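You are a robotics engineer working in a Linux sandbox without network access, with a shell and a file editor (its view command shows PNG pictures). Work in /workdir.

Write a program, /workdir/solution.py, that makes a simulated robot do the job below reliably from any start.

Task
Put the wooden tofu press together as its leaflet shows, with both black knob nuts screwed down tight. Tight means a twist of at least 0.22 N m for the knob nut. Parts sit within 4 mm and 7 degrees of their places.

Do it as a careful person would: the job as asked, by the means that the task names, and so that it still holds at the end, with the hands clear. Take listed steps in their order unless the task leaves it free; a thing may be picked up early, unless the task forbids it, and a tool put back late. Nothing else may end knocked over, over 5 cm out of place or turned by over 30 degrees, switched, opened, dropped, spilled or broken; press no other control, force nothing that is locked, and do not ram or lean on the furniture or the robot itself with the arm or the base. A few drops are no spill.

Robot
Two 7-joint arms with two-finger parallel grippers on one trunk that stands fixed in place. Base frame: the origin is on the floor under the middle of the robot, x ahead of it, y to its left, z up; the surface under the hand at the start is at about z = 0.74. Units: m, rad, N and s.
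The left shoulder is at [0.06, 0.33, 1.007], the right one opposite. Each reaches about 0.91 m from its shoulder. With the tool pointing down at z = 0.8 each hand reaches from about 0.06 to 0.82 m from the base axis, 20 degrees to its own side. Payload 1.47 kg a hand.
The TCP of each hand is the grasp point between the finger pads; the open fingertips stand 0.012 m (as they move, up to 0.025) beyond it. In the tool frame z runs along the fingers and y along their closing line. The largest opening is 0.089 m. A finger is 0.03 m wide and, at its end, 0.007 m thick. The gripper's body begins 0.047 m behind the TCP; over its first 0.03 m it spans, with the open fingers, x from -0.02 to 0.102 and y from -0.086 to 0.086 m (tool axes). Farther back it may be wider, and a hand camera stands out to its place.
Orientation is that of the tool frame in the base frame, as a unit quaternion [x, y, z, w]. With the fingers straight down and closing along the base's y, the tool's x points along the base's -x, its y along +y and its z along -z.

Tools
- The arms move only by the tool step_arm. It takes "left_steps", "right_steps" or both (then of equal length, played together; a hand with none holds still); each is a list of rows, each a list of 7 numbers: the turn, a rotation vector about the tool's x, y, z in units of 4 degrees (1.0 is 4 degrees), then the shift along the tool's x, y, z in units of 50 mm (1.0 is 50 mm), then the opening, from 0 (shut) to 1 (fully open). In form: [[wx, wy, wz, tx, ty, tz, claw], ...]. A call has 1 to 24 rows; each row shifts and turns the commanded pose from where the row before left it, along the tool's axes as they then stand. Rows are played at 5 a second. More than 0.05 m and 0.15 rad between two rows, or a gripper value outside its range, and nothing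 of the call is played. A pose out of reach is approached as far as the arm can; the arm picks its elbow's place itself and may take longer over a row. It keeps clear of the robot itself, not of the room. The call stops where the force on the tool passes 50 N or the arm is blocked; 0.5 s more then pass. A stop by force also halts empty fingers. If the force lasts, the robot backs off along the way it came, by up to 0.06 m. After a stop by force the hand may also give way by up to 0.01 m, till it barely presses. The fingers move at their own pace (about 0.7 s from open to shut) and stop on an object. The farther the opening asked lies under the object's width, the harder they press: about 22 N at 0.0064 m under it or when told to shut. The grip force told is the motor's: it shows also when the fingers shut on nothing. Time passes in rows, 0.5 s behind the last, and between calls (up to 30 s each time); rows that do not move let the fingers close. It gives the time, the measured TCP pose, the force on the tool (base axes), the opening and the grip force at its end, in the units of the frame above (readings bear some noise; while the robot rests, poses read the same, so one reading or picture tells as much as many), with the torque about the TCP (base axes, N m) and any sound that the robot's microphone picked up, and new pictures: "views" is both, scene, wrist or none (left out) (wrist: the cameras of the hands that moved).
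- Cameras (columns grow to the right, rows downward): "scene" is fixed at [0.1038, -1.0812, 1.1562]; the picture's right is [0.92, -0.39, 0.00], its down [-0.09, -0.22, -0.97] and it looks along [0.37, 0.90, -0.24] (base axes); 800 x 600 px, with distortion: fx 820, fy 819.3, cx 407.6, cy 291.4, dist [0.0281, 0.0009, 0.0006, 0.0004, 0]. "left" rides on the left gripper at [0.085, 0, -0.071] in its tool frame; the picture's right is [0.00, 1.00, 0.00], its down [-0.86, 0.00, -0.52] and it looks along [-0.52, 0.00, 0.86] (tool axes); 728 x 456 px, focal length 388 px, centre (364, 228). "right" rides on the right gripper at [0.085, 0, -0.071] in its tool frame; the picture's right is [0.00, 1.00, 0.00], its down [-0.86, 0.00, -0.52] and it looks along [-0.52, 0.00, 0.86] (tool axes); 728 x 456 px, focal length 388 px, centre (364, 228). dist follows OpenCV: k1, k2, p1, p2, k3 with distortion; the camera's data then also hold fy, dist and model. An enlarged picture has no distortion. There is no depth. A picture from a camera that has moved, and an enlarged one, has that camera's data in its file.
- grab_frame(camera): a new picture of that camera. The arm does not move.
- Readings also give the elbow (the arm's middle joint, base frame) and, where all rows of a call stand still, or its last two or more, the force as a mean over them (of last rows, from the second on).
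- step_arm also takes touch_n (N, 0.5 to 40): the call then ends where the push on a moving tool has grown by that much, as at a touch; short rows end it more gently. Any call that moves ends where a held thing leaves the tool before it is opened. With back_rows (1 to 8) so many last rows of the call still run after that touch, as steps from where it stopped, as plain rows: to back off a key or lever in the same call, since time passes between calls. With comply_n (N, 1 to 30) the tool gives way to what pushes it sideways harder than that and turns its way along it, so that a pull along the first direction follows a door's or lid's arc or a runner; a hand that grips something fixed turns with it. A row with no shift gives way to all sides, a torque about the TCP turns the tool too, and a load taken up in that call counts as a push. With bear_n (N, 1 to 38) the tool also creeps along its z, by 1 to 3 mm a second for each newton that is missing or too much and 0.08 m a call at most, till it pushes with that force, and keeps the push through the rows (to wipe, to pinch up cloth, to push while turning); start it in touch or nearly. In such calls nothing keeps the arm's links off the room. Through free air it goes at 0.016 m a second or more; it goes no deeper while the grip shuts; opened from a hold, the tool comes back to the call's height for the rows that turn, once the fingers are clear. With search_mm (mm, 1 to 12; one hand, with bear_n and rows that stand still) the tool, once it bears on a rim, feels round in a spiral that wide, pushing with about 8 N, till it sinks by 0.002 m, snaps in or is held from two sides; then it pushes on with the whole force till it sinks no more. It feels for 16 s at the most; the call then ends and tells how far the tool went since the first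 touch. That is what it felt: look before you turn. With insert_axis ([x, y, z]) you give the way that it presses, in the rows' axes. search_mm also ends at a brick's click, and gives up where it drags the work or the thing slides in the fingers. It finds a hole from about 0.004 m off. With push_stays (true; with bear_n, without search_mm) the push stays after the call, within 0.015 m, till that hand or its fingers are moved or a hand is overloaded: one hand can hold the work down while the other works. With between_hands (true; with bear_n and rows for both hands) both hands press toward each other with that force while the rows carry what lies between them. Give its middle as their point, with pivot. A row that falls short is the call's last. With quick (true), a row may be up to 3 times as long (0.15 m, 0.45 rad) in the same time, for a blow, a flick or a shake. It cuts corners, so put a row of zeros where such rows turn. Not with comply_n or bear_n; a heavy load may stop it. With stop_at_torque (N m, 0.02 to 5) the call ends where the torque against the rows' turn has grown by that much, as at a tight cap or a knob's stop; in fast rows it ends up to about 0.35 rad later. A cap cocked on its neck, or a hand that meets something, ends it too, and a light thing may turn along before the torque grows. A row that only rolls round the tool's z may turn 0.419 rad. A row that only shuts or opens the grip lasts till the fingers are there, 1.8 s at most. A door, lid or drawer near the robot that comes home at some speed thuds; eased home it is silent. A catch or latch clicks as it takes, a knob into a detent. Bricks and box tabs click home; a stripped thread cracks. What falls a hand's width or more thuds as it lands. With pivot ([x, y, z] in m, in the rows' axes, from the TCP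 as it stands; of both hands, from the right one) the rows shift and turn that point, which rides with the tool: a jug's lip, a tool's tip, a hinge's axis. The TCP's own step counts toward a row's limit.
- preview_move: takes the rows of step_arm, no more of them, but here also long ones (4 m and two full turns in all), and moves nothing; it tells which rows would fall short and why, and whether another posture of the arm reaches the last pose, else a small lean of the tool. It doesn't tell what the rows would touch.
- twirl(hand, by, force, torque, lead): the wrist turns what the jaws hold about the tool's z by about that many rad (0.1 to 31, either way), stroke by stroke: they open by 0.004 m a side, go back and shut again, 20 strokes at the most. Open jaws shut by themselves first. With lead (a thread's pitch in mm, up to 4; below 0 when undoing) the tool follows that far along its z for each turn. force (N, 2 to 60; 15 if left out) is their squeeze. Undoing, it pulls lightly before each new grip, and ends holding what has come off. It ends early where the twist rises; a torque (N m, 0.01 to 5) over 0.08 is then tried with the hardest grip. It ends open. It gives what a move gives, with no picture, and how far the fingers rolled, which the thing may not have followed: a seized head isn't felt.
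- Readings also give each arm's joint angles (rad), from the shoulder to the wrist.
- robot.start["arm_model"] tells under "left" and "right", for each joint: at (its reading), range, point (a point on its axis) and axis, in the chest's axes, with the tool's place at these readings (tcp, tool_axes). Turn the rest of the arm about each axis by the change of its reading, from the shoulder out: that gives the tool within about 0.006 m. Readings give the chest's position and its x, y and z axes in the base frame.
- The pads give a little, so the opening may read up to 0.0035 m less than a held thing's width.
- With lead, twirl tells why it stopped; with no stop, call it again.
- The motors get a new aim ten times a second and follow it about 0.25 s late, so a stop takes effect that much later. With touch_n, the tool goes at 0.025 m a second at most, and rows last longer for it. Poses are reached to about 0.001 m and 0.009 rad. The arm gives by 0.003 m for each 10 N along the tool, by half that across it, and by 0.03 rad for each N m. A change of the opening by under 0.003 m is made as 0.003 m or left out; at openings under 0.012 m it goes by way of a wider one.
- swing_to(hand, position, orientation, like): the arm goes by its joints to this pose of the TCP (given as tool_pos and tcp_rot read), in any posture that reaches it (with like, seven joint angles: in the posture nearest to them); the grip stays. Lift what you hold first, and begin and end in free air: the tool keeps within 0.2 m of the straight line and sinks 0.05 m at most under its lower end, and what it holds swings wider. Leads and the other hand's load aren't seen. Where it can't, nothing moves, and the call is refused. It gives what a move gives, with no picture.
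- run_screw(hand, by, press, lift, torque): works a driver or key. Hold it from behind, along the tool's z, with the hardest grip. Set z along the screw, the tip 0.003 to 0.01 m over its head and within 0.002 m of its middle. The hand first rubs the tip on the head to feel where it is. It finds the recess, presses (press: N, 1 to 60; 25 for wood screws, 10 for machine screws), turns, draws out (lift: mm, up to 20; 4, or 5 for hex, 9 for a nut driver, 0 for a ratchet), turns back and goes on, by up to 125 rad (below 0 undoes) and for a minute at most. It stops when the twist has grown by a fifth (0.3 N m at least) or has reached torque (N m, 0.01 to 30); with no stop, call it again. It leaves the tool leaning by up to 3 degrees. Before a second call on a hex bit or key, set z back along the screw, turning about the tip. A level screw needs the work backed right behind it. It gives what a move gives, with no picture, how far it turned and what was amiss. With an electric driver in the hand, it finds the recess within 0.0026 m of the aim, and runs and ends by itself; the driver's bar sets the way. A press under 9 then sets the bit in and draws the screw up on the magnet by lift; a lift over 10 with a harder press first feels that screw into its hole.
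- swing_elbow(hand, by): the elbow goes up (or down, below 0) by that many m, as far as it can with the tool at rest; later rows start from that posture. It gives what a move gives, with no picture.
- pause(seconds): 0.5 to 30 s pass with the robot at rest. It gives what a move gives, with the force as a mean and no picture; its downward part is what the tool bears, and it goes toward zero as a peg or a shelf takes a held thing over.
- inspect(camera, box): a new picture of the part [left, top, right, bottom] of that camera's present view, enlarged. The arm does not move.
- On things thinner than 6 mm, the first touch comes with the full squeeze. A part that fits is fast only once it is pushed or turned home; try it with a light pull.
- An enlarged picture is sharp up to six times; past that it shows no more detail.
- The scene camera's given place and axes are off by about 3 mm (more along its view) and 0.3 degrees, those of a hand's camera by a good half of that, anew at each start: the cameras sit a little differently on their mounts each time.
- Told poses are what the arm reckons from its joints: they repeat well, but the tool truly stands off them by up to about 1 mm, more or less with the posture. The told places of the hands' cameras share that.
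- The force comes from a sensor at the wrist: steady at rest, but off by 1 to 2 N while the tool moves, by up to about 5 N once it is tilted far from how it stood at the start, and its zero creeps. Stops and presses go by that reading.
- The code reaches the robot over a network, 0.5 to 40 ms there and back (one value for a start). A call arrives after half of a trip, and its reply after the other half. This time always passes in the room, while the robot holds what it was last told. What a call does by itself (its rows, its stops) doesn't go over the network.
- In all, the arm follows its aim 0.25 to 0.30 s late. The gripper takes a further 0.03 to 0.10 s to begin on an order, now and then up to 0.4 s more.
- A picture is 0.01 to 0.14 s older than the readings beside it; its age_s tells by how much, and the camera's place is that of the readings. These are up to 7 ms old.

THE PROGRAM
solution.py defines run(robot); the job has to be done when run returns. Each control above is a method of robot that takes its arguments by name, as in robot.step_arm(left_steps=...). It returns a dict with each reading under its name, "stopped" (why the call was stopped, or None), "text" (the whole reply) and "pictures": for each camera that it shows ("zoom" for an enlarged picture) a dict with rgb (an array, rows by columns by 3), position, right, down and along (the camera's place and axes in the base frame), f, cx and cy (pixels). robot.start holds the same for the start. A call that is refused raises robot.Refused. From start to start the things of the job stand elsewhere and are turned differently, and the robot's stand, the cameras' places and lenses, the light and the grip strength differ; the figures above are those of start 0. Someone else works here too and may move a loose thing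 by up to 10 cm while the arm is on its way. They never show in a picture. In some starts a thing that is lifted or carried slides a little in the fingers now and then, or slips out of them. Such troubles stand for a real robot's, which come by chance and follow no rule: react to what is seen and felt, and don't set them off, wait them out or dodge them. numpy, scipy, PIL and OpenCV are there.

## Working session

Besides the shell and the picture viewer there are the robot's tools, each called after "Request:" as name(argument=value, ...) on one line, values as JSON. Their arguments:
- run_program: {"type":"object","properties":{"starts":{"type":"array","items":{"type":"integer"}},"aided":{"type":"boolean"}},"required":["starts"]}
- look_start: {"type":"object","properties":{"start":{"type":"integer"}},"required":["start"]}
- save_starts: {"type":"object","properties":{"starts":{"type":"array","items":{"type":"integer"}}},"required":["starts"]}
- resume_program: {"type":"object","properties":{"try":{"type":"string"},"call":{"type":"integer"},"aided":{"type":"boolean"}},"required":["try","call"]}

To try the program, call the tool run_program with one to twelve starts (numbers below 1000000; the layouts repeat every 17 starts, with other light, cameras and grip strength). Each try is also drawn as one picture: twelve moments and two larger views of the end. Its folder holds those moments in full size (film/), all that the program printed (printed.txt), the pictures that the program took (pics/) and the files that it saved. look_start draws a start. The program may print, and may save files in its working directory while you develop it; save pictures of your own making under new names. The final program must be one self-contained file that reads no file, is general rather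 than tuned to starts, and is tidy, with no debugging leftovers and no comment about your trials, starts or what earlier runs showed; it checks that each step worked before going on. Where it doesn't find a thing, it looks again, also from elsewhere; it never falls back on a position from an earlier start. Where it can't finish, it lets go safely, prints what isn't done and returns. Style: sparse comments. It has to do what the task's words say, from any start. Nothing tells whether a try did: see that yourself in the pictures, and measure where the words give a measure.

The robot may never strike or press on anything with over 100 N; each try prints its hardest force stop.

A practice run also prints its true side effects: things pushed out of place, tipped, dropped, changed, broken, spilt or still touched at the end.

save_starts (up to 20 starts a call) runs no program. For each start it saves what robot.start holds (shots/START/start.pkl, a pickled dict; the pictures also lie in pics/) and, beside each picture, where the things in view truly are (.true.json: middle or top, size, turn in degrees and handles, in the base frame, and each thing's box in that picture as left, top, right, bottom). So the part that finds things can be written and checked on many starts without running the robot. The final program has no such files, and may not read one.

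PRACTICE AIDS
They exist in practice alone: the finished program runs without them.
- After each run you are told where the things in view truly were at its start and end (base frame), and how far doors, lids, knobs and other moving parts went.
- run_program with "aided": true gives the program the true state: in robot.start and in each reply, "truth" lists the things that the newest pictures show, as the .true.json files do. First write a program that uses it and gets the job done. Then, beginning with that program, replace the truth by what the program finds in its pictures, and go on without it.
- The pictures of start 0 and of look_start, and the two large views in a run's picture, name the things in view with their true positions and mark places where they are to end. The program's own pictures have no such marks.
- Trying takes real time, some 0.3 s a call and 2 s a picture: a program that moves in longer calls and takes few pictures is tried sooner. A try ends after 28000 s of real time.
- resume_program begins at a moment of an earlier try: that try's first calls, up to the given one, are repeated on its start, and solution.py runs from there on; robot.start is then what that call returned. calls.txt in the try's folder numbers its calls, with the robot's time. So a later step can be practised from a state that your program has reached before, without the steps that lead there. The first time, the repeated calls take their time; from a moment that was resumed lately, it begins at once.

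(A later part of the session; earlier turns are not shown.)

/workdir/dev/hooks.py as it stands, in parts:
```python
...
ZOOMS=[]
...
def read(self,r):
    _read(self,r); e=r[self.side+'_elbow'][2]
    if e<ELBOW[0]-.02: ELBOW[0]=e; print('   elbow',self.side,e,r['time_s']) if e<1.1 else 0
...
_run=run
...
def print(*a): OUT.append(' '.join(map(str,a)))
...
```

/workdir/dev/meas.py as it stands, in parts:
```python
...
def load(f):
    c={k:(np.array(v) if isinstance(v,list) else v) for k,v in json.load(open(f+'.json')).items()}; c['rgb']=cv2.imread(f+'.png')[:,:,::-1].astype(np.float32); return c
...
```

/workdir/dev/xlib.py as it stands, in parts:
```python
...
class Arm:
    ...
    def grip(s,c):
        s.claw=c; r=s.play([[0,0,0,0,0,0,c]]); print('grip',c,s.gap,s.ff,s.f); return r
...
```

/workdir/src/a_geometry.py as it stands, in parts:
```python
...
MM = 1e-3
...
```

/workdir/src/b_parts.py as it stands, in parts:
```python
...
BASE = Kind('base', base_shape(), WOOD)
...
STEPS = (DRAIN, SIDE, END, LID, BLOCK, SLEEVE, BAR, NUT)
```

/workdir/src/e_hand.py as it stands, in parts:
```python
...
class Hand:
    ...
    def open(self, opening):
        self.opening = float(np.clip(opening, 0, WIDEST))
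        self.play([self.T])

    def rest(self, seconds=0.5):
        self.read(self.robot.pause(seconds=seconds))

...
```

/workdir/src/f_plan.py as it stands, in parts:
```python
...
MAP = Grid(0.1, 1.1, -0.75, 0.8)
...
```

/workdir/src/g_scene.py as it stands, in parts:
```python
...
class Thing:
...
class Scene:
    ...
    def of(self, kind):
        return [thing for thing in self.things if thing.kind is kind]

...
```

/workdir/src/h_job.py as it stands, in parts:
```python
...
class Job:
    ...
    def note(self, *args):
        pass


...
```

```bash
cd /workdir; cat src/g_scene.py src/h_job.py; cat dev/hooks.py dev/build.sh dev/log.sh
```

```text
# ---------------------------------------------------------------- what stands where

FREE = (0.02, 0.02, 0.01, 0.03, 0.03, 0.3)


class Thing:
    def __init__(self, kind, T):
        self.kind, self.T, self.seat, self.tight = kind, T, None, False

    @property
    def middle(self):
        return apply(self.T, self.kind.middle)


def calibrate(hand, views, base):
    """Finds how the camera sits on the hand from pictures of the base taken all round."""
    for _ in range(2):
        fits = [(view, fit(BASE.shape, base, [view], (), FREE, (5, 2.5, 1.2, 0.7))) for view in views]
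        seen = [(view.tool, inv(view.tool @ hand.camera_fix) @ f.T) for view, f in fits if f.score > 0.6]
        if len(seen) < 3:
            raise Trouble('the base is not clear in the pictures')

        def misfit(x):
            errors = [inv(base @ flat_pose(*x[6:], 0)) @ tool @ nudge(x[:6]) @ T for tool, T in seen]
            errors = [np.r_[E[:3, 3] / (0.35 * MM), turn_vector(E[:3, :3]) / (0.08 * DEG)] for E in errors]
            return np.concatenate([*errors, x[:3] / (2 * MM), x[3:6] / 0.003])

        x = least_squares(misfit, np.zeros(9), x_scale=MM).x
        hand.camera_fix, base = nudge(x[:6]), base @ flat_pose(*x[6:], 0)
    return base


def spin_of(R):
    """The turn about z that comes nearest to R."""
    return np.arctan2(R[1, 0] - R[0, 1], R[0, 0] + R[1, 1])


def settled(kind, T, rest):
    """The pose rest, slid and turned along the table to where T is."""
    spin = 0 if kind.round and abs(rest[2, 2]) > 0.9 else spin_of(T[:3, :3] @ rest[:3, :3].T)
    middle = apply(rest, kind.middle)
    return shifted(swung(rest, middle, Z * spin), (apply(T, kind.middle) - middle) * (1, 1, 0))


class Scene:
    def __init__(self):
        self.things, self.base, self.leaflet = [], None, None
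        self.clutter = np.zeros(MAP.size, np.uint8)

    def of(self, kind):
        return [thing for thing in self.things if thing.kind is kind]

    def shapes(self, *without):
        return [(thing.kind.shape, thing.T) for thing in self.things if thing not in without]

    def bulk(self, *without):
        return self.shapes(*without) + ([] if self.leaflet is None else [(LEAFLET_BULK, self.leaflet)])

    def heights(self, *without):
        return Heights(self.bulk(*without), self.clutter)

    def occluders(self, kind, T, *without):
        near = [(shape, S) for shape, S in self.shapes(*without) if norm(S[:2, 3] - T[:2, 3]) < 0.3]
        racked = kind in (SIDE, END) and abs(T[2, 3] - TABLE - kind.floor) < 3 * MM
        return near + [(RACK, T)] * int(racked)

    def fit(self, thing, views, T=None, **options):
        T = thing.T if T is None else T
        options.setdefault('loose', resting(T))
        return fit(thing.kind.shape, T, views, self.occluders(thing.kind, T, thing), **options)

    def move_base(self, T):
        T = flat_pose(*T[:2, 3], yaw_of(T))
        change = T @ inv(self.base.T)
        for thing in self.things:
            if thing is self.base or thing.seat is not None:
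                thing.T = change @ thing.T

    def merit(self, thing, views, T):
        """How surely the pictures show the thing at T; None if they don't show that place."""
        kind, others, rated = thing.kind, self.occluders(thing.kind, T, thing), []
        for view in views:
            way = view.camera[:3, 3] - apply(T, kind.middle)
            seen = len(visible_edges(view, kind.shape, T, others)[0])
            rated.append((seen * (seen > 30) * unit(way)[2] ** 4 / norm(way) ** 3, view))
        rated = [pair for pair in sorted(rated, key=lambda pair: -pair[0])[:3] if pair[0] > 0]
        if not rated:
            return None
        weights, views = zip(*rated)
        fits = [self.fit(thing, [view], T, loose=[1.5 * MM] * 3 + [0.006] * 3, reaches=(3, 1.5, 0.7)) for view in views]
        merit = np.average([f.score for f in fits], weights=weights)
        merit -= 0.5 * max(0.5 - colour_match(kind, T, views, others), 0)
        return merit - 0.5 * max(0.8 - bare_round(kind.shape, T, views, self.bulk(thing)), 0)

    def collides(self, thing, T):
        skin = thing.kind.shape.skin
        return any(shape.holds(apply(inv(S) @ T, skin), -3 * MM) for shape, S in self.shapes(thing))

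    def refined(self, thing, views, T):
        """Merit and pose of the thing near T."""
        kind, found = thing.kind, []
        for guess in (T, swung(T, apply(T, kind.middle), Z * np.pi))[:1 + (kind is SIDE)]:
            fitted = self.fit(thing, views, guess, scan=3 * (len(views) == 1)).T
            found.append((self.merit(thing, views, fitted) or 0.0, settled(kind, fitted, guess)))
        return max(found, key=lambda pair: pair[0])

    def candidates(self, kind, views, rests):
        """Merits and poses of the places where the pictures may show such a part, the best first."""
        search, thing = Search(views, WORK, self.bulk()), Thing(kind, None)
        found = [self.refined(thing, views, T) for rest in rests
                 for _, T in search.best(kind, rest, yaw_range(kind, rest[2, 2] > 0.99), kind.count + 3)]
        return sorted((pair for pair in found if not self.collides(thing, pair[1])), key=lambda pair: -pair[0])

    def find_leaflet(self, views):
        behind = apply(self.base.T, BASE.shape.skin)[:, 0].max()
        search = Search(views, Grid(behind - 0.04, behind + 0.2, -0.35, 0.45), self.shapes())
        guesses = search.best(LEAFLET, pose(TABLE * Z), np.arange(-110, -69) * DEG, 5)
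        fits = [fit(LEAFLET.shape, T, views, self.shapes(), resting(T, tilt=0.02), (8, 4, 2)) for _, T in guesses]
        T = max(fits, key=lambda f: f.score).T
        self.leaflet = flat_pose(*T[:2, 3], yaw_of(T))

    def find_clutter(self, views):
        """Marks where the table bears coloured things that are not parts of the press."""
        odd, seen = 0, 0
        for view in views:
            image, valid = MAP.warp(view, TABLE + 0.012, self.bulk(), 5)
            tint = tints(image) - view.hand.table_tint
            odd, seen = odd + (valid & ((np.abs(tint[..., 0]) > 0.2) | (np.abs(tint[..., 1]) > 0.09))), seen + valid
        clutter = cv2.morphologyEx((odd > 0.6 * seen).astype(np.uint8), cv2.MORPH_OPEN, np.ones((3, 3)))
        self.clutter = cv2.dilate(cv2.morphologyEx(clutter, cv2.MORPH_CLOSE, np.ones((13, 13))), np.ones((5, 5)))


# ---------------------------------------------------------------- the job

SURE, LIKELY = 0.74, 0.58
FINDING_ORDER = (BAR, DRAIN, SIDE, END, LID, SLEEVE, BLOCK, NUT)


class Job:
    def __init__(self, robot):
        self.hands = [Hand(robot, side) for side in ('left', 'right')]
        self.scene, self.avoided = Scene(), []

    # moving about and looking

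    def travel(self, hand, goal):
        for other in self.hands:
            if other is not hand and not other.parked:
                self.park(other)
        hand.parked = False
        up, across, down = best_way(hand, goal, self.scene.heights(hand.load))
        hand.follow(up)
        hand.follow(across)
        hand.follow(down, **({'touch_n': GUARD} if goal[2, 3] < TABLE + 0.25 else {}))

    def park(self, hand):
        hand.parked = True
        self.travel(hand, hand.facing(np.array([0.34, 0.54 * hand.outward, TABLE]), 0.46))
        hand.parked = True

    def look_at(self, point, earlier=()):
        """A close picture of the point, from another side than the earlier pictures."""
        heights, options = self.scene.heights(), []
        for hand, distance, tilt, roll in itertools.product(self.hands, (0.24, 0.3), (0, 15, 30, 45), (0, -1, 1, -2, 2)):
            T = hand.facing(point, distance, tilt * DEG, roll)
            eye = apply(T, MOUNT[:3, 3])
            hidden = any(shape.hides(apply(inv(S), eye), apply(inv(S), [point + 0.03 * unit(eye - point)]), 0)[0]
                         for shape, S in self.scene.shapes())
            cost = (0.3 * hand.strain(T) + 3 * heights.cost(apply(T, hand_shape(WIDEST, WIDEST).skin)) + 10 * distance
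                    + 8 * (1 - unit(eye - point)[2]) + 0.5 * hand.parked + 3 * hidden
                    + sum(3 * np.exp(-np.square(norm(eye - view.camera[:3, 3]) / 0.08)) for view in earlier))
            options.append((cost, hand, T))
        cost, hand, T = min(options, key=lambda option: option[0])
        if cost == np.inf:
            raise Trouble('no place to look from')
        hand.opening = WIDEST
        self.travel(hand, T)
        return hand.look()

    def overview(self, places=((0.52, 0.24), (0.78, 0.24))):
        views = []
        for hand in self.hands:
            hand.opening = WIDEST
            for x, y in places:
                self.travel(hand, hand.facing(np.array([x, 0.03 + y * hand.outward, TABLE]), 0.42, 31 * DEG))
                views.append(hand.look())
        return views

    def survey(self):
        scene = self.scene
        for hand in self.hands:
            hand.go(shifted(hand.T, max(1.06 - hand.T[2, 3], 0) * Z))
        views = self.overview()
        for hand in self.hands:
            hand.table_tint = table_tint([view for view in views if view.hand is hand])
        scene.things = []
        scene.base = Thing(BASE, scene.candidates(BASE, views, [pose(TABLE * Z)])[0][1])
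        scene.things.append(scene.base)
        for hand in self.hands[::-1]:
            for roll in (-135, -45, 45, 135):
                poses = [hand.facing(apply(scene.base.T, 0.02 * Z), 0.31, tilt * DEG, roll * DEG)
                         for tilt in range(0, 45, 5)]
                self.travel(hand, min(poses, key=hand.strain))
                views.append(hand.look())
            scene.base.T = calibrate(hand, views[-4:], scene.base.T)
        scene.find_leaflet(views)
        self.find_missing(views)
        scene.find_clutter(views)

    def find_missing(self, views):
        scene = self.scene
        for kind in FINDING_ORDER:
            if len(scene.of(kind)) == kind.count:
                continue
            for merit, T in scene.candidates(kind, views, [pose((TABLE + kind.floor) * Z)])[:kind.count + 3]:
                thing = Thing(kind, T)
                if len(scene.of(kind)) == kind.count or scene.collides(thing, T):
                    continue
                if 0.35 < merit < SURE:
                    views.append(self.look_at(thing.middle))
                    merit, thing.T = scene.refined(thing, views[-1:], T)
                if merit > LIKELY:
                    scene.things.append(thing)

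    # taking and placing

    def take(self, thing, plan):
        scene, hand, grip = self.scene, plan.hand, plan.grip
        grasp, up = leaned(plan.start @ grip.T, plan.lean)
        hand.opening = grip.gap
        self.travel(hand, hand.within_reach(shifted(grasp, 2 * LIFT * up)))
        merit, thing.T = scene.refined(thing, [hand.look()], plan.start)
        if merit < LIKELY or np.greater(apart(thing.T, plan.start), (8 * MM, 8 * DEG)).any():
            raise Trouble(f'the {thing.kind.name} is not where it was seen')
        grasp, up = leaned(thing.T @ grip.T, plan.lean)
        hand.go(shifted(grasp, LIFT * up))
        if hand.feel(grasp[:3, 3] - hand.T[:3, 3], step=3 * MM) and apart(hand.T, grasp)[0] > 3 * MM:
            raise Trouble(f'the fingers met something above the {thing.kind.name}')
        hand.open(grip.width - 14 * MM)
        if not -4 * MM < hand.gap - grip.width < 2.5 * MM:
            hand.open(grip.gap)
            raise Trouble(f'the fingers did not close on the {thing.kind.name}')
        held = inv(hand.T) @ thing.T
        slid = (apply(held, thing.kind.middle) - apply(inv(grip.T), thing.kind.middle)) * (1, 0, 1)
        hand.load, hand.grip, thing.seat = thing, grip._replace(T=inv(shifted(inv(grip.T), slid))), None
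        self.note('gripped', hand, slid)
        hand.play(between(hand.T, shifted(hand.T, LIFT * up), 8 * MM))

    def held_pose(self, hand, views):
        """Where the load sits in the hand. It can only have slid and turned between the pads."""
        shape, taken, views = hand.load.kind.shape, inv(hand.grip.T), [view.from_tool() for view in views]
        across = np.abs(taken[1, :3]) > 0.7
        loose = np.r_[np.where(across, MM, 6 * MM), np.where(across, 0.1, 0.008)]
        fits = [fit(shape, taken, views, (), loose, reaches, 3) for reaches in ((), (4, 2))]
        fits.append(fit(shape, taken, views, (), loose, (), 3, shifted(taken, -4 * MM * hand.T[2, :3])))
        if max(found.score for found in fits) < 0.8:
            fits += [fit(shape, taken, views, (), loose, (5, 2.5, 1.2), 3, nudge((x, 0, z, 0, angle, 0)) @ taken)
                     for x, z, angle in itertools.product((-0.006, 0, 0.006), (0, 0.008), (-0.3, -0.15, 0, 0.15, 0.3))]
        best = max(fits, key=lambda found: found.score)
        self.note('held', hand, fits, best, taken)
        if best.score < LIKELY:
            raise Trouble(f'the {hand.load.kind.name} sits askew in the fingers')
        return best.T

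    def seat_seen(self, view, kind, place):
        """The place on the base as this picture shows it."""
        scene = self.scene
        base = scene.fit(scene.base, [view], loose=(0.01, 0.01, 0.003, 0.004, 0.004, 0.1), scan=2)
        self.note('base', base.score, base.seen)
        if base.score < LIKELY:
            raise Trouble('the base is not where it was seen')
        scene.move_base(base.T)
        if kind is not BLOCK:
            return base.T @ place
        lid = scene.of(LID)[0]
        T = base.T @ inv(scene.base.T) @ lid.T
        peg = scene.fit(lid, [view], T, loose=(2 * MM, 2 * MM, MM, 0.005, 0.005, 0.02), scan=2)
        return shifted(base.T @ place, apply(peg.T, 0.05 * Z) - apply(T, 0.05 * Z))

    def aim(self, hand, place, offset, attempt):
        """Brings the load just over its place. Gives how it sits in the hand, and that place."""
        scene, thing, kind = self.scene, hand.load, hand.load.kind
        over = shifted(scene.base.T @ place @ hand.grip.T, (kind.mouth + HOVER) * Z)
        heights, skin = scene.heights(thing), hand.skin()
        asides = [hand.within_reach(shifted(over, 9 * MM * (x * over[:3, 0] + y * over[:3, 1]) * (1, 1, 0) + z * Z))
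                  for z in (8 * MM, 20 * MM) for x in (-1, 1) for y in (-1, 1)]
        self.travel(hand, sorted(asides, key=lambda T: heights.cost(apply(T, skin)))[attempt % 2])
        view = hand.look()
        first = [view, *hand.close_ups(view)]
        for look in range(4):
            view = hand.look() if look else view
            held = self.held_pose(hand, first + [view] * look) if look < 2 else held
            thing.T = hand.T @ held
            seat = self.seat_seen(view, kind, place)
            if kind.folds > 2:
                seat = swung(seat, seat[:3, 3], Z * spin_of(thing.T[:3, :3] @ seat[:3, :3].T))
            goal = shifted(seat, (kind.mouth + HOVER) * seat[:3, 2] * np.sign(seat[2, 2]) + offset)
            miss = norm((apply(goal, kind.shape.skin) - apply(thing.T, kind.shape.skin))[:, :2], axis=1).max()
            self.note('miss', miss * 1e3)
            if miss > 0.6 * MM:
                hand.go(goal @ inv(held))
            if look and miss < 1.5 * MM:
                break
        return held, seat

    def lower(self, hand, held, seat):
        """Lowers the load, gently where it meets the press. Gives None once it is in, else where it landed."""
        kind, free = hand.load.kind, (hand.force, hand.torque)

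        def left():
            return apply(hand.T @ held, kind.middle)[2] - apply(seat, kind.middle)[2]

        def sink(to, force, step):
            return left() > to and hand.feel((to - left()) * Z, force, step)

        def seated():
            return left() < max(2.5 * MM, 0.25 * kind.mouth)

        stopped = sink(kind.mouth + 3 * MM, 4, 2.5 * MM) or sink(kind.mouth - 3.5 * MM, 2.5, 0.6 * MM)
        self.note('mouth', left() * 1e3, stopped)
        if stopped and not seated():
            hand.play([shifted(hand.T, -2 * MM * Z)] * 4)
            force, torque = hand.force - free[0], hand.torque - free[1]
            below = (apply(hand.T @ held, kind.shape.skin)[:, 2].min() - hand.T[2, 3]) * Z
            lever = np.cross(Z, torque - np.cross(below, force)) / max(force[2], 1)
            landed = apply(inv(hand.T @ held), hand.T[:3, 3] + lever + below)
            allowed = min(0.25 / (norm(lever) + 1e-6), 7) - force[2]
            self.note('landed', left() * 1e3, force, landed * 1e3, allowed)
            if force[2] > 1.5 and allowed < 1 or sink(kind.mouth - 3.5 * MM, max(allowed, 2.5), 0.5 * MM):
                return None if seated() else landed
        if not sink(3 * MM, 6, 3 * MM) or not sink(3 * MM, 10, MM):
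            sink(-3.5 * MM, 4, MM)
        self.note('down', left() * 1e3)
        return None if seated() else np.zeros(3)

    def release(self, hand):
        thing, hand.load = hand.load, None
        thing.T = hand.T @ inv(hand.grip.T)
        hand.open(hand.grip.gap)
        hand.play(between(hand.T, hand.within_reach(shifted(hand.T, LIFT * Z)), 8 * MM))

    def insert(self, hand, place):
        """Lowers the load into its place on the base and lets go."""
        thing, kind, offset = hand.load, hand.load.kind, np.zeros(3)
        for attempt in range(7):
            held, seat = self.aim(hand, place, offset, attempt)
            hover = hand.T
            landed = self.lower(hand, held, seat)
            if landed is None:
                hand.grip = hand.grip._replace(T=inv(held))
                self.release(hand)
                thing.T = settled(kind, thing.T, self.scene.base.T @ place) if kind is NUT else self.scene.base.T @ place
                return
            missed = (apply(hand.T @ held, kind.middle) - apply(seat, kind.middle)) * (1, 1, 0)
            rim = np.sign(landed) * (np.abs(landed) > kind.rim) * (1, 1, 0)
            if rim.any():
                offset = (offset + missed) / 2 - seat[:3, :3] @ rim * 1.1 * MM
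            else:
                offset = seat[:3, :3] @ turn(Z * (attempt * 2.4)) @ Y * 1.2 * MM * (attempt > 0)
            self.note('retry', offset * 1e3)
            hand.go(shifted(hand.T, (hover[2, 3] - hand.T[2, 3]) * Z))
        raise Trouble(f'the {kind.name} does not go in')

    def install(self, kind):
        scene = self.scene
        free = [k for k in range(kind.count) if k not in [thing.seat for thing in scene.of(kind)]]
        loose = [thing for thing in scene.of(kind) if thing.seat is None]
        twins = [about(Z, angle) for angle in range(0, 360, 15)] if kind is NUT else kind.twins
        plans = {(thing, k): best_plan(kind, thing.T, [scene.base.T @ kind.seats[k] @ twin for twin in twins],
                                       kind.mouth + HOVER, scene.heights(thing), self.hands, self.avoided)
                 for thing in loose for k in free}
        costs = {pair: plan.cost if plan else 30 for pair, plan in plans.items()}
        thing, k = min(costs, key=lambda pair: (sum(cost for (t, k), cost in costs.items()
                                                    if (t is pair[0]) == (k == pair[1])), costs[pair]))
        plan = plans[thing, k]
        self.note('plan', thing, k, plan)
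        place = inv(scene.base.T) @ plan.goal
        self.take(thing, plan)
        self.insert(plan.hand, place)
        thing.seat = k
        self.note('seated', thing, plan.hand)

    # screwing down

    def tighten(self, nut):
        scene = self.scene
        lowest = scene.base.T[2, 3] + BAR_TOP * MM
        hand, grip, low, high = best_strokes(shifted(nut.T, (lowest - nut.T[2, 3]) * Z), scene.heights(nut), self.hands)
        self.note('strokes', hand.side, np.arccos(-grip.T[2, 2]) / DEG, low / DEG, high / DEG, apply(grip.T, finger_tip(grip.width) * Z))

        def at(angle, sunk=0.0):
            return flat_pose(*nut.T[:2, 3], angle, max(nut.T[2, 3] - sunk, lowest)) @ grip.T

        def angle():
            middle = (low + high) / 2
            return middle + wrap(yaw_of(hand.T @ inv(grip.T)) - middle)

        def arc(to, step, pitch=0.0):
            first = angle()
            return [at(a, pitch * (first - a) / (2 * np.pi)) for a in np.linspace(first, to, int(abs(to - first) / step) + 2)[1:]]

        def twist():
            return (hand.torque + np.cross(hand.T[:3, 3] - nut.T[:3, 3], hand.force))[2]

        hand.opening, turned = grip.gap, 0
        self.travel(hand, shifted(at(high), LIFT * Z))
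        while turned < 9 * 2 * np.pi:
            view = hand.look()
            seen = scene.fit(nut, [view], loose=(2 * MM, 2 * MM, MM, 0.005, 0.005, 0.1), scan=2)
            self.note('nut', view.n, seen.score, (inv(nut.T) @ seen.T)[:3, 3] * 1e3, yaw_of(inv(nut.T) @ seen.T) / DEG, seen.T[2, 3], turned / 2 / np.pi)
            if seen.score < LIKELY:
                raise Trouble('the knob nut is not where it was seen')
            nut.T = flat_pose(*seen.T[:2, 3], yaw_of(seen.T), nut.T[2, 3])
            first = high + 0.1 - (high + 0.1 - yaw_of(nut.T)) % SIXTH
            if not turned:
                hand.go(shifted(at(first), LIFT * Z))
                hand.feel(-LIFT * Z)
            hand.play(arc(first, 0.13))
            free = twist()
            hand.open(grip.width - 14 * MM)
            self.note('closed', hand.gap, hand.force, twist() - free)
            stopped = hand.play(arc(low, 0.1, THREAD_PITCH * MM), stop_at_torque=0.1)
            self.note('stroke', stopped, angle() / DEG, hand.force, twist() - free)
            if stopped:
                for _ in range(12):
                    hand.play([at(angle() - 0.02, THREAD_PITCH * MM * (first - angle()) / (2 * np.pi))])
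                    self.note('creep', angle() / DEG, hand.force, twist() - free, hand.gap)
                    if twist() - free > 0.36:
                        break
                nut.tight = twist() - free > 0.3
            turned += first - angle()
            nut.T = flat_pose(*nut.T[:2, 3], angle(), max(nut.T[2, 3] - THREAD_PITCH * MM * (first - angle()) / (2 * np.pi), lowest))
            hand.open(grip.gap)
            self.note('open', hand.force, twist() - free)
            if nut.tight:
                hand.go(hand.within_reach(shifted(hand.T, LIFT * Z)))
                return
            hand.play(arc(high, 0.13))
        raise Trouble('the knob nut does not get tight')

    # the whole job

    def refresh(self):
        scene = self.scene
        for hand in self.hands:
            if not hand.parked:
                hand.play(between(hand.T, hand.within_reach(shifted(hand.T, max(0.95 - hand.T[2, 3], 0) * Z))))
        views = self.overview()
        scene.move_base(scene.fit(scene.base, views).T)
        for thing in [thing for thing in scene.things if thing.seat is None and thing is not scene.base]:
            merit, T = scene.refined(thing, views, thing.T)
            self.note('refresh', thing.kind.name, merit)
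            if merit < LIKELY:
                scene.things.remove(thing)
        self.find_missing(views)
        scene.find_clutter(views)

    def work(self):
        scene = self.scene
        self.survey()
        for _ in range(4):
            try:
                for kind in STEPS:
                    while sum(thing.seat is not None for thing in scene.of(kind)) < kind.count:
                        self.install(kind)
                for nut in scene.of(NUT):
                    if not nut.tight:
                        self.tighten(nut)
                break
            except Trouble as trouble:
                print('Trouble:', trouble)
                if isinstance(trouble, Dropped):
                    for hand in self.hands:
                        hand.load = None
                if any(hand.load for hand in self.hands):
                    raise
                self.refresh()
        for hand in self.hands:
            self.park(hand)

    def note(self, *args):
        pass


def run(robot):
    Job(robot).work()


# dev hooks
import sys, pickle, traceback
np.set_printoptions(precision=2,suppress=True,linewidth=200)
LOG=[]; VIEWS=[]; NOW=[0]
def six_of(T): return np.r_[T[:3,3]*1e3,turn_vector(T[:3,:3])/DEG]
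_look=Hand.look
def look(self):
    v=_look(self); v.n=len(VIEWS); VIEWS.append(dict(side=self.side,rgb=v.rgb,f=v.f,centre=v.centre,tool=v.tool,gap=self.gap,fix=self.camera_fix,tint=self.table_tint,things=[(t.kind.name,t.T,t.seat) for t in JOB.scene.things],load=self.load and (self.load.kind.name,self.grip.T))); return v
Hand.look=look
_cu=Hand.close_ups
def close_ups(self,view):
    vs=_cu(self,view)
    for v in vs: ZOOMS.append(dict(side=self.side,rgb=v.rgb,f=v.f,centre=v.centre,tool=v.tool,gap=self.gap,fix=self.camera_fix,tint=self.table_tint,things=[],of=len(VIEWS)-1,load=(self.load.kind.name,self.grip.T)))
    return vs
Hand.close_ups=close_ups
ZOOMS=[]
_read=Hand.read; ELBOW=[9]
def read(self,r):
    _read(self,r); e=r[self.side+'_elbow'][2]
    if e<ELBOW[0]-.02: ELBOW[0]=e; print('   elbow',self.side,e,r['time_s']) if e<1.1 else 0
Hand.read=read
_play=Hand.play
def play(self,poses,**o):
    r=_play(self,poses,**o)
    if r and 'as much as was asked' not in r and 'stop_at_torque' not in o: print('   STOP',self.side,r[:200],self.joints)
    return r
Hand.play=play
_ref=Scene.refined
def refined(self,thing,views,T):
    r=_ref(self,thing,views,T)
    if len(views)==1: print(f'   refined v{views[0].n}',thing.kind.name,round(r[0],2),six_of(inv(T)@r[1])[[0,1,5]])
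    return r
Scene.refined=refined
def truth_of(job): return ''
def note(self,what,*a):
    if what=='held':
        h,fs,g,H=a; up=np.sign((h.T@H)[2,2]); print(f'   v{len(VIEWS)-1}',' '.join(f'{f.score:.2f}' for f in fs[:3]),len(fs),(six_of(inv(H)@g.T)[[0,1,2,4]]*(1,1,up,1)).round(1))
    elif what in('base','miss'): OUT[-1]+=f' {what[0]} '+' '.join(f'{x:.2g}' if x<9 else f'{x:.0f}' for x in a)
    elif what=='plan':
        thing,k,p=a
        if p: self.nominal=p.grip.T
        print('PLAN',thing.kind.name,thing.middle*1e3,k,p and f"{p.hand.side} cost {p.cost:.1f} tilt {np.arccos(-(p.start@p.grip.T)[2,2])/DEG:.0f} lean {p.lean/DEG:.0f} tip {apply(p.grip.T,finger_tip(p.grip.width)*Z)*1e3}")
    elif what=='gripped':
        OUT[-1]+=f' gap {a[0].gap}'
    elif what in('mouth','down'): OUT[-1]+=f' {what} {a[0]:.1f}'+'!'*(len(a)>1 and bool(a[1]))
    elif what=='seated': a[1].look()
    else: print('  ',what,*[np.round(x,3 if what in('nut','creep','stroke','closed','open') else 1).tolist() if isinstance(x,(float,np.ndarray)) else x for x in a])
Job.note=note
_init=Job.__init__
def init(self,robot):
    global JOB
    JOB=self; _init(self,robot)
Job.__init__=init
_run=run
_print=print; OUT=[]
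def print(*a): OUT.append(' '.join(map(str,a)))
def run(robot):
    try: _run(robot)
    except Exception: print('Trace',traceback.format_exc().splitlines()[-1][:100]); sys.exc_info()[0] is Trouble or print(traceback.format_exc()[-500:])
    open('log.txt','w').write('\n'.join(OUT)+'\n'); _print('\n'.join(l[:150] for l in OUT if l.startswith(('Troub','Trace','Not')))[-400:])
    VIEWS.extend(ZOOMS)
    for v in VIEWS: v['rgb']=cv2.imencode('.png',v['rgb'])[1]
    pickle.dump(VIEWS,open('views.pkl','wb'))
#!/bin/bash
cd /workdir; if [ "$1" = final ]; then cat src/*.py | grep -v 'self.note(' > solution.py; else cat src/*.py dev/hooks.py "$@" > solution.py; fi; python3 -m py_compile solution.py && wc -l solution.py
#!/bin/bash
sed 's/  */ /g; s/\[ /[/g; s/ \]/]/g' /workdir/runs/$1/log.txt | cut -c1-170
```

```bash
cd /workdir; dev/log.sh 017_start0 | tail -50; cat runs/017_start0/calls.txt | tail -150 | head -60; cat dev/x.py | head -50; cat dev/show.py dev/crop.py dev/common.py
```

```text
 v23 0.95 0.98 0.97 3 [0.6 -0.3 -0.4 -0.3] b 0.87 99 m 1.6 b 0.9 104 m 0.37 mouth 6.1 down 0.4
PLAN end board [647.45 236.82 774.] 0 left cost 4.3 tilt 30 lean 0 tip [6. 0. 18.]
 refined v26 end board 0.96 [0.89 0.31 -0.28] gap 0.01
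 v27 0.94 0.92 0.93 3 [1.2 -0.2 -2.7 0.4] b 0.91 376 m 12
 v28 0.91 0.88 0.91 3 [-0.1 -0.1 -4.1 1.9] b 0.85 363 m 1.6 b 0.89 415 m 1.2 mouth 48.1 down 4.8
PLAN end board [613.79 331.29 774.] 1 left cost 4.3 tilt 30 lean 0 tip [-6. 0. 34.]
 refined v31 end board 0.94 [-1.84 0.65 0.13] gap 0.01
 v32 0.95 0.94 0.95 3 [0.3 -0.2 1. -0.9] b 0.9 437 m 13
 v33 0.91 0.91 0.92 3 [0.9 -0.2 0.2 -1.1] b 0.84 337 m 1.1 mouth 48.2 down 0.7
PLAN lid [470.75 -180.69 765.] 0 right cost 1.3 tilt 5 lean 0 tip [0. 0. 16.]
 refined v35 lid 0.9 [0.54 0.43 0.19] gap 0.0479
 v36 0.85 0.85 0.69 3 [0. -0. 1.3 -0.] b 0.89 362 m 14
 v37 0.86 0.85 0.69 3 [0. -0. 1.3 0.] b 0.9 356 m 0.94 mouth 35.1 down 0.9
PLAN pressing block [474. -295.57 753.] 0 right cost 1.8 tilt 5 lean 0 tip [0. 0. 8.]
 refined v39 pressing block 0.9 [0.75 -0.39 0.] gap 0.0372
 v40 0.94 0.94 0.93 3 [0. 0. -1. 0.1] b 0.89 257 m 12
 v41 0.91 0.91 0.92 3 [0. 0. -1. 0.1] b 0.89 237 m 0.49 mouth 9.5 down -1.0
PLAN sleeve [628.4 -220.84 790.5] 0 right cost 2.6 tilt 5 lean 0 tip [0. 0. 57.]
 refined v43 sleeve 0.88 [0.11 -0.01 0.] gap 0.0196
 v44 0.86 0.87 0.89 3 [0.4 0.6 -0.4 -0.7] b 0.89 310 m 13
 v45 0.89 0.88 0.89 3 [0.3 0.6 -0.4 -0.8] b 0.89 290 m 1.7 b 0.89 292 m 0.36 mouth 117.1 down 0.7
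PLAN sleeve [616.57 -157.83 790.5] 1 left cost 3.4 tilt 15 lean 0 tip [6. 0. 24.]
 refined v48 sleeve 0.83 [-0.19 -1.7 0.] gap 0.0201
 v49 0.84 0.83 0.83 3 [0.5 0.1 -1.1 -0.1] b 0.92 268 m 11
 v50 0.82 0.82 0.81 3 [0.8 0. -0.7 -0.3] b 0.95 246 m 0.37 mouth 117.3 down 0.0
PLAN cross bar [497.42 18.01 749.] 0 left cost 2.1 tilt 0 lean 0 tip [-46. 0. 8.]
 refined v52 cross bar 0.97 [1.01 -0.17 0.02] gap 0.0299
 v53 0.95 0.95 0.94 3 [-0.9 -0.1 -2.8 1.8] b 0.9 119 m 12
 v54 0.95 0.95 0.94 3 [-0.9 -0.1 -2.8 1.8] b 0.91 118 m 0.34 mouth 35.1 down 0.4
PLAN knob nut [700.76 -196.09 752.] 0 right cost 2.9 tilt 5 lean 0 tip [0. 0. 8.]
 refined v56 knob nut 0.84 [-2.35 0.66 0.27]
Trouble: the fingers did not close on the knob nut
 refresh knob nut 0.8
 refresh knob nut 0.7
PLAN knob nut [701.88 -198.27 752.] 0 right cost 2.9 tilt 5 lean 0 tip [0. 0. 8.]
 refined v61 knob nut 0.85 [-0. 0.59 0.13]
Trouble: the fingers did not close on the knob nut
 refresh knob nut 0.8
 refresh knob nut 0.7
PLAN knob nut [701.46 -198.67 752.] 0 right cost 2.9 tilt 5 lean 0 tip [0. 0. 8.]
 refined v66 knob nut 0.83 [-0.18 0.58 -0.29]
Trouble: the fingers did not close on the knob nut
 refresh knob nut 0.8
 refresh knob nut 0.7
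PLAN knob nut [701.16 -199.2 752.] 0 right cost 2.9 tilt 5 lean 0 tip [0. 0. 8.]
 refined v71 knob nut 0.84 [-0.21 0.51 0.09]
 elbow right 1.0701 800.7
Trouble: the fingers did not close on the knob nut
 refresh knob nut 0.8
 refresh knob nut 0.7
381 617.6 s pause
382 617.6 s grab_frame
383 619.5 s step_arm
384 622.3 s step_arm
385 623.2 s step_arm
386 624.2 s step_arm
387 626.0 s step_arm
388 627.7 s step_arm
389 631.5 s step_arm
390 632.3 s step_arm
391 633.9 s step_arm
392 637.0 s step_arm
393 638.0 s step_arm
394 639.0 s pause
395 639.0 s grab_frame
396 639.8 s step_arm
397 642.2 s step_arm
398 643.0 s step_arm
399 644.0 s pause
400 644.0 s grab_frame
401 645.0 s step_arm
402 648.4 s step_arm
403 649.1 s step_arm
404 650.3 s step_arm
405 653.9 s step_arm
406 654.8 s step_arm
407 655.9 s pause
408 655.9 s grab_frame
409 656.7 s step_arm
410 659.2 s step_arm
411 660.0 s step_arm
412 661.0 s pause
413 661.0 s grab_frame
414 663.4 s step_arm
415 668.0 s step_arm
416 677.5 s step_arm
417 678.5 s pause
418 678.5 s grab_frame
419 680.5 s step_arm
420 683.2 s step_arm
421 684.2 s step_arm
422 685.1 s step_arm
423 686.9 s step_arm
424 688.7 s step_arm
425 692.4 s step_arm
426 693.2 s step_arm
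427 694.0 s step_arm
428 697.1 s step_arm
429 698.1 s step_arm
430 699.1 s pause
431 699.2 s grab_frame
432 699.9 s step_arm
433 702.5 s step_arm
434 703.2 s step_arm
435 704.2 s pause
436 704.3 s grab_frame
437 705.3 s step_arm
438 708.6 s step_arm
439 709.4 s step_arm
440 710.6 s step_arm
def run(robot):
    side='left'; h=Hand(robot,side); h.opening=0; h.rest(); T0=h.T; f0,t0=h.force,h.torque
    ax=unit(T0[:3,0]*(1,1,0)); ay=T0[:3,1]
    for dx,dy in OFFS:
        o=(dx*ax+dy*ay)*MM; h.go(shifted(T0,o)); h.rest(); f0,t0=h.force,h.torque; S=h.T
        zs=np.r_[2,4,6,np.arange(7,14,.5),15,16,17,18]*MM
        r=h.play([shifted(T0,o-z*Z) for z in zs],touch_n=2.5)
        _print((dx,dy),'at',(S[:3,3]-T0[:3,3])@np.c_[ax,ay]*1e3,'sank',round((T0[2,3]-h.T[2,3])*1e3,1),bool(r),h.force-f0,h.torque-t0,end='')
        if r:
            for k in range(2):
                h.play([shifted(h.T,-MM*Z)]*3); df,dt=h.force-f0,h.torque-t0
                _print(' |',round((T0[2,3]-h.T[2,3])*1e3,1),df@np.c_[ax,ay,Z],'lever',np.cross(Z,dt)@np.c_[ax,ay]/max(df[2],.1)*1e3,end='')
        _print()
        h.go(shifted(h.T,(T0[2,3]-h.T[2,3])*Z))
    _print(r)
OFFS=[(0,0),(1,0),(-1,0),(2,0),(-2,0),(3,0),(-3,0),(0,1),(0,-2),(0,3),(0,0)]
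exec(open('/workdir/dev/common.py').read())
V=load_run(sys.argv[1]); ims=[overlay(V[int(n.rstrip('r'))],items=[] if n.endswith('r') else None) for n in sys.argv[2:]]
montage(ims,2 if len(ims)<=4 else 3,'/workdir/dev/m.png',728 if len(ims)<=4 else 600)
exec(open('/workdir/dev/common.py').read())
V=load_run(sys.argv[1]); x0,y0,x1,y1=map(int,sys.argv[2].split(',')); k=int(sys.argv[3]); ims=[]
for n in sys.argv[4:]:
    v=V[int(n.rstrip('r'))]; it=[]
    if not n.endswith('r'):
        it=[(KINDS[nm].shape,T) for nm,T,_ in v.things]
    ims.append(overlay(v,k,it)[y0*k:y1*k,x0*k:x1*k])
cv2.imwrite('/workdir/dev/m.png',np.hstack(ims)[:,:,::-1])
import glob, pickle, json, sys, time
exec(''.join(open(f).read() for f in sorted(glob.glob('/workdir/src/*.py'))))
np.set_printoptions(precision=2,suppress=True,linewidth=220)
class FakeHand:
    def __init__(s): s.gap=0.0887; s.camera_fix=np.eye(4)
def draw(view,shape,T,others=(),im=None,col=(255,0,0)):
    im=view.rgb.copy() if im is None else im
    p,_=visible_edges(view,shape,T,others)
    for u in view.project(apply(T,p))[0]: cv2.circle(im,(int(u[0]*16),int(u[1]*16)),16,col,-1,cv2.LINE_AA,4)
    return im
def montage(ims,cols,f,w=728):
    ims=[cv2.resize(i,(w,int(w*456/728)),interpolation=cv2.INTER_AREA) for i in ims]
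    while len(ims)%cols: ims.append(np.zeros_like(ims[0]))
    cv2.imwrite(f,np.vstack([np.hstack(ims[i:i+cols]) for i in range(0,len(ims),cols)])[:,:,::-1])
def six_of(T): return np.r_[T[:3,3]*1e3,turn_vector(T[:3,:3])/DEG]
def load_views(f):
    H={'left':FakeHand(),'right':FakeHand()}; V=[]
    for name,side,d,gap,q in pickle.load(open(f,'rb')):
        v=View.__new__(View); v.hand=H[side]; v.hand.side=side; v.__dict__.update(d); v.fingers=fingers_shape(round(gap,3)); v.blurs={}; v.name=name; V.append(v)
    return H,V
KINDS={k.name:k for k in (BASE,)+STEPS}
def load_run(d):
    V=[]
    for n,e in enumerate(pickle.load(open(f'/workdir/runs/{d}/views.pkl','rb'))):
        v=View.__new__(View); v.hand=FakeHand(); v.hand.side=e['side']; v.hand.camera_fix=e['fix']; v.hand.table_tint=e['tint']; v.__dict__.update(e); v.rgb=cv2.imdecode(e['rgb'],1); v.fingers=fingers_shape(round(e['gap'],3)); v.blurs={}; v.n=n; V.append(v)
    return V
def scene_of(v):
    sc=Scene()
    for name,T,seat in v.things:
        t=Thing(KINDS[name],T); t.seat=seat; sc.things.append(t)
    if sc.things: sc.base=sc.of(BASE)[0]
    return sc
def overlay(v,scale=1,items=None):
    im=cv2.resize(v.rgb,None,fx=scale,fy=scale,interpolation=cv2.INTER_CUBIC)
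    items=items if items is not None else [(KINDS[n].shape,T) for n,T,_ in v.things]
    for i,(sh,T) in enumerate(items):
        p,_=visible_edges(v,sh,T,[o for j,o in enumerate(items) if j!=i])
        for u in (v.project(apply(T,p))[0]+.5)*scale-.5: cv2.circle(im,(int(u[0]*16),int(u[1]*16)),16,[(255,0,0),(0,255,0),(0,128,255),(255,0,255)][i%4],-1,cv2.LINE_AA,4)
    cv2.putText(im,f'v{v.n} {v.hand.side}',(5,20),0,.7,(255,255,0),2)
    return im
```

View /workdir/start0/pics/000_scene.png

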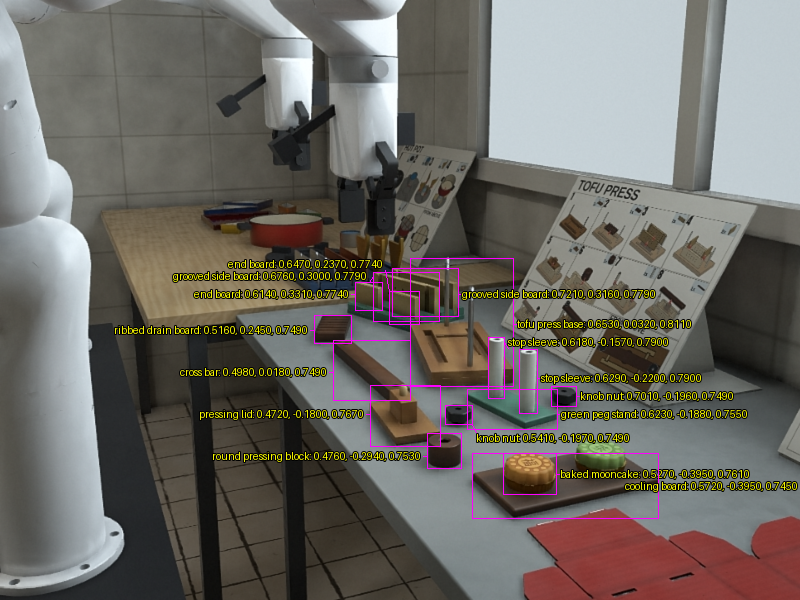

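```bash
cd /workdir; grep grab_frame runs/017_start0/calls.txt | sed -n '55,59p'; awk '$1>=345 && $1<=372' runs/017_start0/calls.txt | tr '\n' ';'; cat > solution.py <<'E'
def run(robot):
    s=robot.start
    print({k:v for k,v in s.items() if k.startswith('right')})
E
```

```text
366 579.9 s grab_frame
374 592.1 s grab_frame
382 617.6 s grab_frame
395 639.0 s grab_frame
400 644.0 s grab_frame
345 549.6 s grab_frame;346 551.4 s step_arm;347 553.8 s step_arm;348 557.8 s step_arm;349 558.9 s pause;350 558.9 s grab_frame;351 560.8 s step_arm;352 563.6 s step_arm;353 564.5 s step_arm;354 566.1 s step_arm;355 567.8 s step_arm;356 573.2 s step_arm;357 575.6 s step_arm;358 576.3 s step_arm;359 577.4 s pause;360 577.4 s grab_frame;361 577.4 s inspect;362 577.5 s inspect;363 577.5 s inspect;364 578.8 s step_arm;365 579.8 s pause;366 579.9 s grab_frame;367 581.1 s step_arm;368 583.7 s step_arm;369 586.5 s step_arm;370 588.5 s step_arm;371 589.5 s step_arm;372 591.0 s step_arm;
```

```bash
cd /workdir; python3 - <<'E'
s=open('dev/hooks.py').read()
s=s.replace('''def run(robot):
    try: _run(robot)
''','''class Counter:
    def __init__(s,robot): s.r=robot; s.n=RESUME[1] if RESUME else 0
    def __getattr__(s,k):
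        a=getattr(s.r,k)
        if not callable(a): return a
        def f(**kw):
            s.n+=1; return a(**kw)
        return f
RESUME=None; SNAPS={}
def snap(job):
    sc=job.scene; n=job.hands[0].robot.n
    if any(h.load for h in job.hands): return
    SNAPS[n]=dict(things=[(t.kind.name,t.T,t.seat,t.tight) for t in sc.things],leaflet=sc.leaflet,clutter=np.packbits(sc.clutter),hands=[{k:getattr(h,k) for k in ('camera_fix','bias','table_tint','opening','parked')} for h in job.hands])
    print(f'@{n}')
def snapped(f):
    def g(self,*a):
        snap(self); return f(self,*a)
    return g
Job.install=snapped(Job.install); Job.tighten=snapped(Job.tighten)
_survey=Job.survey
def survey(self):
    if not RESUME: return _survey(self)
    s=pickle.load(open(f'/workdir/runs/{RESUME[0]}/snaps.pkl','rb'))[RESUME[1]]; sc=self.scene
    kinds={k.name:k for k in (BASE,)+STEPS}
    for name,T,seat,tight in s['things']:
        t=Thing(kinds[name],T); t.seat=seat; t.tight=tight; sc.things.append(t)
    sc.base=sc.of(BASE)[0]; sc.leaflet=s['leaflet']; sc.clutter=np.unpackbits(s['clutter'])[:MAP.size[0]*MAP.size[1]].reshape(MAP.size)
    for h,d in zip(self.hands,s['hands']): h.__dict__.update(d); h.rest()
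Job.survey=survey
def run(robot):
    try: _run(Counter(robot))
''').replace('''    VIEWS.extend(ZOOMS)''','''    pickle.dump(SNAPS,open('snaps.pkl','wb'))
    VIEWS.extend(ZOOMS)''')
open('dev/hooks.py','w').write(s)
s=open('src/h_job.py').read()
s=s.replace('''        if not -4 * MM < hand.gap - grip.width < 2.5 * MM:
''','''        self.note('gap', (hand.gap - grip.width) * 1e3)
        if not -4 * MM < hand.gap - grip.width < 4.5 * MM:
''')
open('src/h_job.py','w').write(s)
E
cat > dev/res.sh <<'E'
#!/bin/bash
cd /workdir; r=$1; n=$2; shift 2; echo "RESUME=('$r',$n)" > /tmp/res.py; dev/build.sh /tmp/res.py "$@"
E
chmod +x dev/res.sh; dev/build.sh
```

```text
1582 solution.py
```

Request:
run_program(starts=[0])

```text
start 0: the program ran to its end; ended at 1443 s after 1006 calls; force stops 0; side effects: none; picture: runs/018_start0/film.png
truly, at the start (base frame, m): tofu press base middle [0.653, 0.032, 0.811], turned -106.0 degrees; ribbed drain board middle [0.516, 0.245, 0.749], turned 66.0 degrees; grooved side board middle [0.676, 0.3, 0.779], turned -70.0 degrees; end board middle [0.647, 0.237, 0.774], turned -70.0 degrees; grooved side board middle [0.721, 0.316, 0.779], turned -70.0 degrees; end board middle [0.614, 0.331, 0.774], turned -70.0 degrees; pressing lid middle [0.472, -0.18, 0.767], turned -95.0 degrees; round pressing block middle [0.476, -0.294, 0.753], turned 168.0 degrees; stop sleeve middle [0.618, -0.157, 0.79], turned 101.0 degrees; stop sleeve middle [0.629, -0.22, 0.79], turned 101.0 degrees; cross bar middle [0.498, 0.018, 0.749], turned -90.0 degrees; knob nut middle [0.701, -0.196, 0.749], turned 103.0 degrees; knob nut middle [0.541, -0.197, 0.749], turned -5.0 degrees; baked mooncake middle [0.527, -0.395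, 0.761], turned -100.0 degrees; green peg stand middle [0.623, -0.188, 0.755], turned -79.0 degrees; cooling board middle [0.572, -0.395, 0.745], turned -90.0 degrees
truly, at the end (base frame, m): tofu press base middle [0.643, 0.048, 0.811], turned -100.0 degrees; grooved side board middle [0.607, 0.054, 0.785], turned 80.0 degrees; end board middle [0.631, -0.015, 0.79], turned -10.0 degrees; grooved side board middle [0.678, 0.042, 0.785], turned -100.0 degrees; end board middle [0.654, 0.112, 0.79], turned -10.0 degrees; pressing lid middle [0.644, 0.048, 0.804], turned -100.0 degrees; round pressing block middle [0.644, 0.048, 0.831], turned -67.0 degrees; stop sleeve middle [0.662, 0.152, 0.804], turned 56.0 degrees; stop sleeve middle [0.624, -0.055, 0.804], turned 134.0 degrees; cross bar middle [0.643, 0.048, 0.854], turned 79.0 degrees; knob nut middle [0.624, -0.055, 0.879], turned 65.0 degrees; knob nut middle [0.661, 0.152, 0.872], turned -89.0 degrees; silver divider middle [0.567, 0.585, 0.784], turned -90.0 degrees; green peg stand middle [0.624, -0.188, 0.755], turned -79.0 degrees; silver divider middle [0.602, 0.585, 0.784], turned -90.0 degrees; tofu press leaflet middle [0.896, -0.05, 0.873], turned -91.0 degrees
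truly, parts that move: red gift box left front ear turns from 90 (shut) to 0 (open) degrees: -0 at the start, -0 to -0 on the way, -0 at the end; red gift box front wall turns from 90 (shut) to 0 (open) degrees: 0 at the start, 0 to 0 on the way, 0 at the end; red gift box left outer wall turns from 90 (shut) to 0 (open) degrees: -0 at the start, -0 to -0 on the way, -0 at the end
Trouble: the fingers did not close on the cross bar
Trouble: the right arm did not get through (None)
Trouble: the knob nut is not where it was seen
Trace <run_path>.Trouble: the right arm did not get through (None)
```

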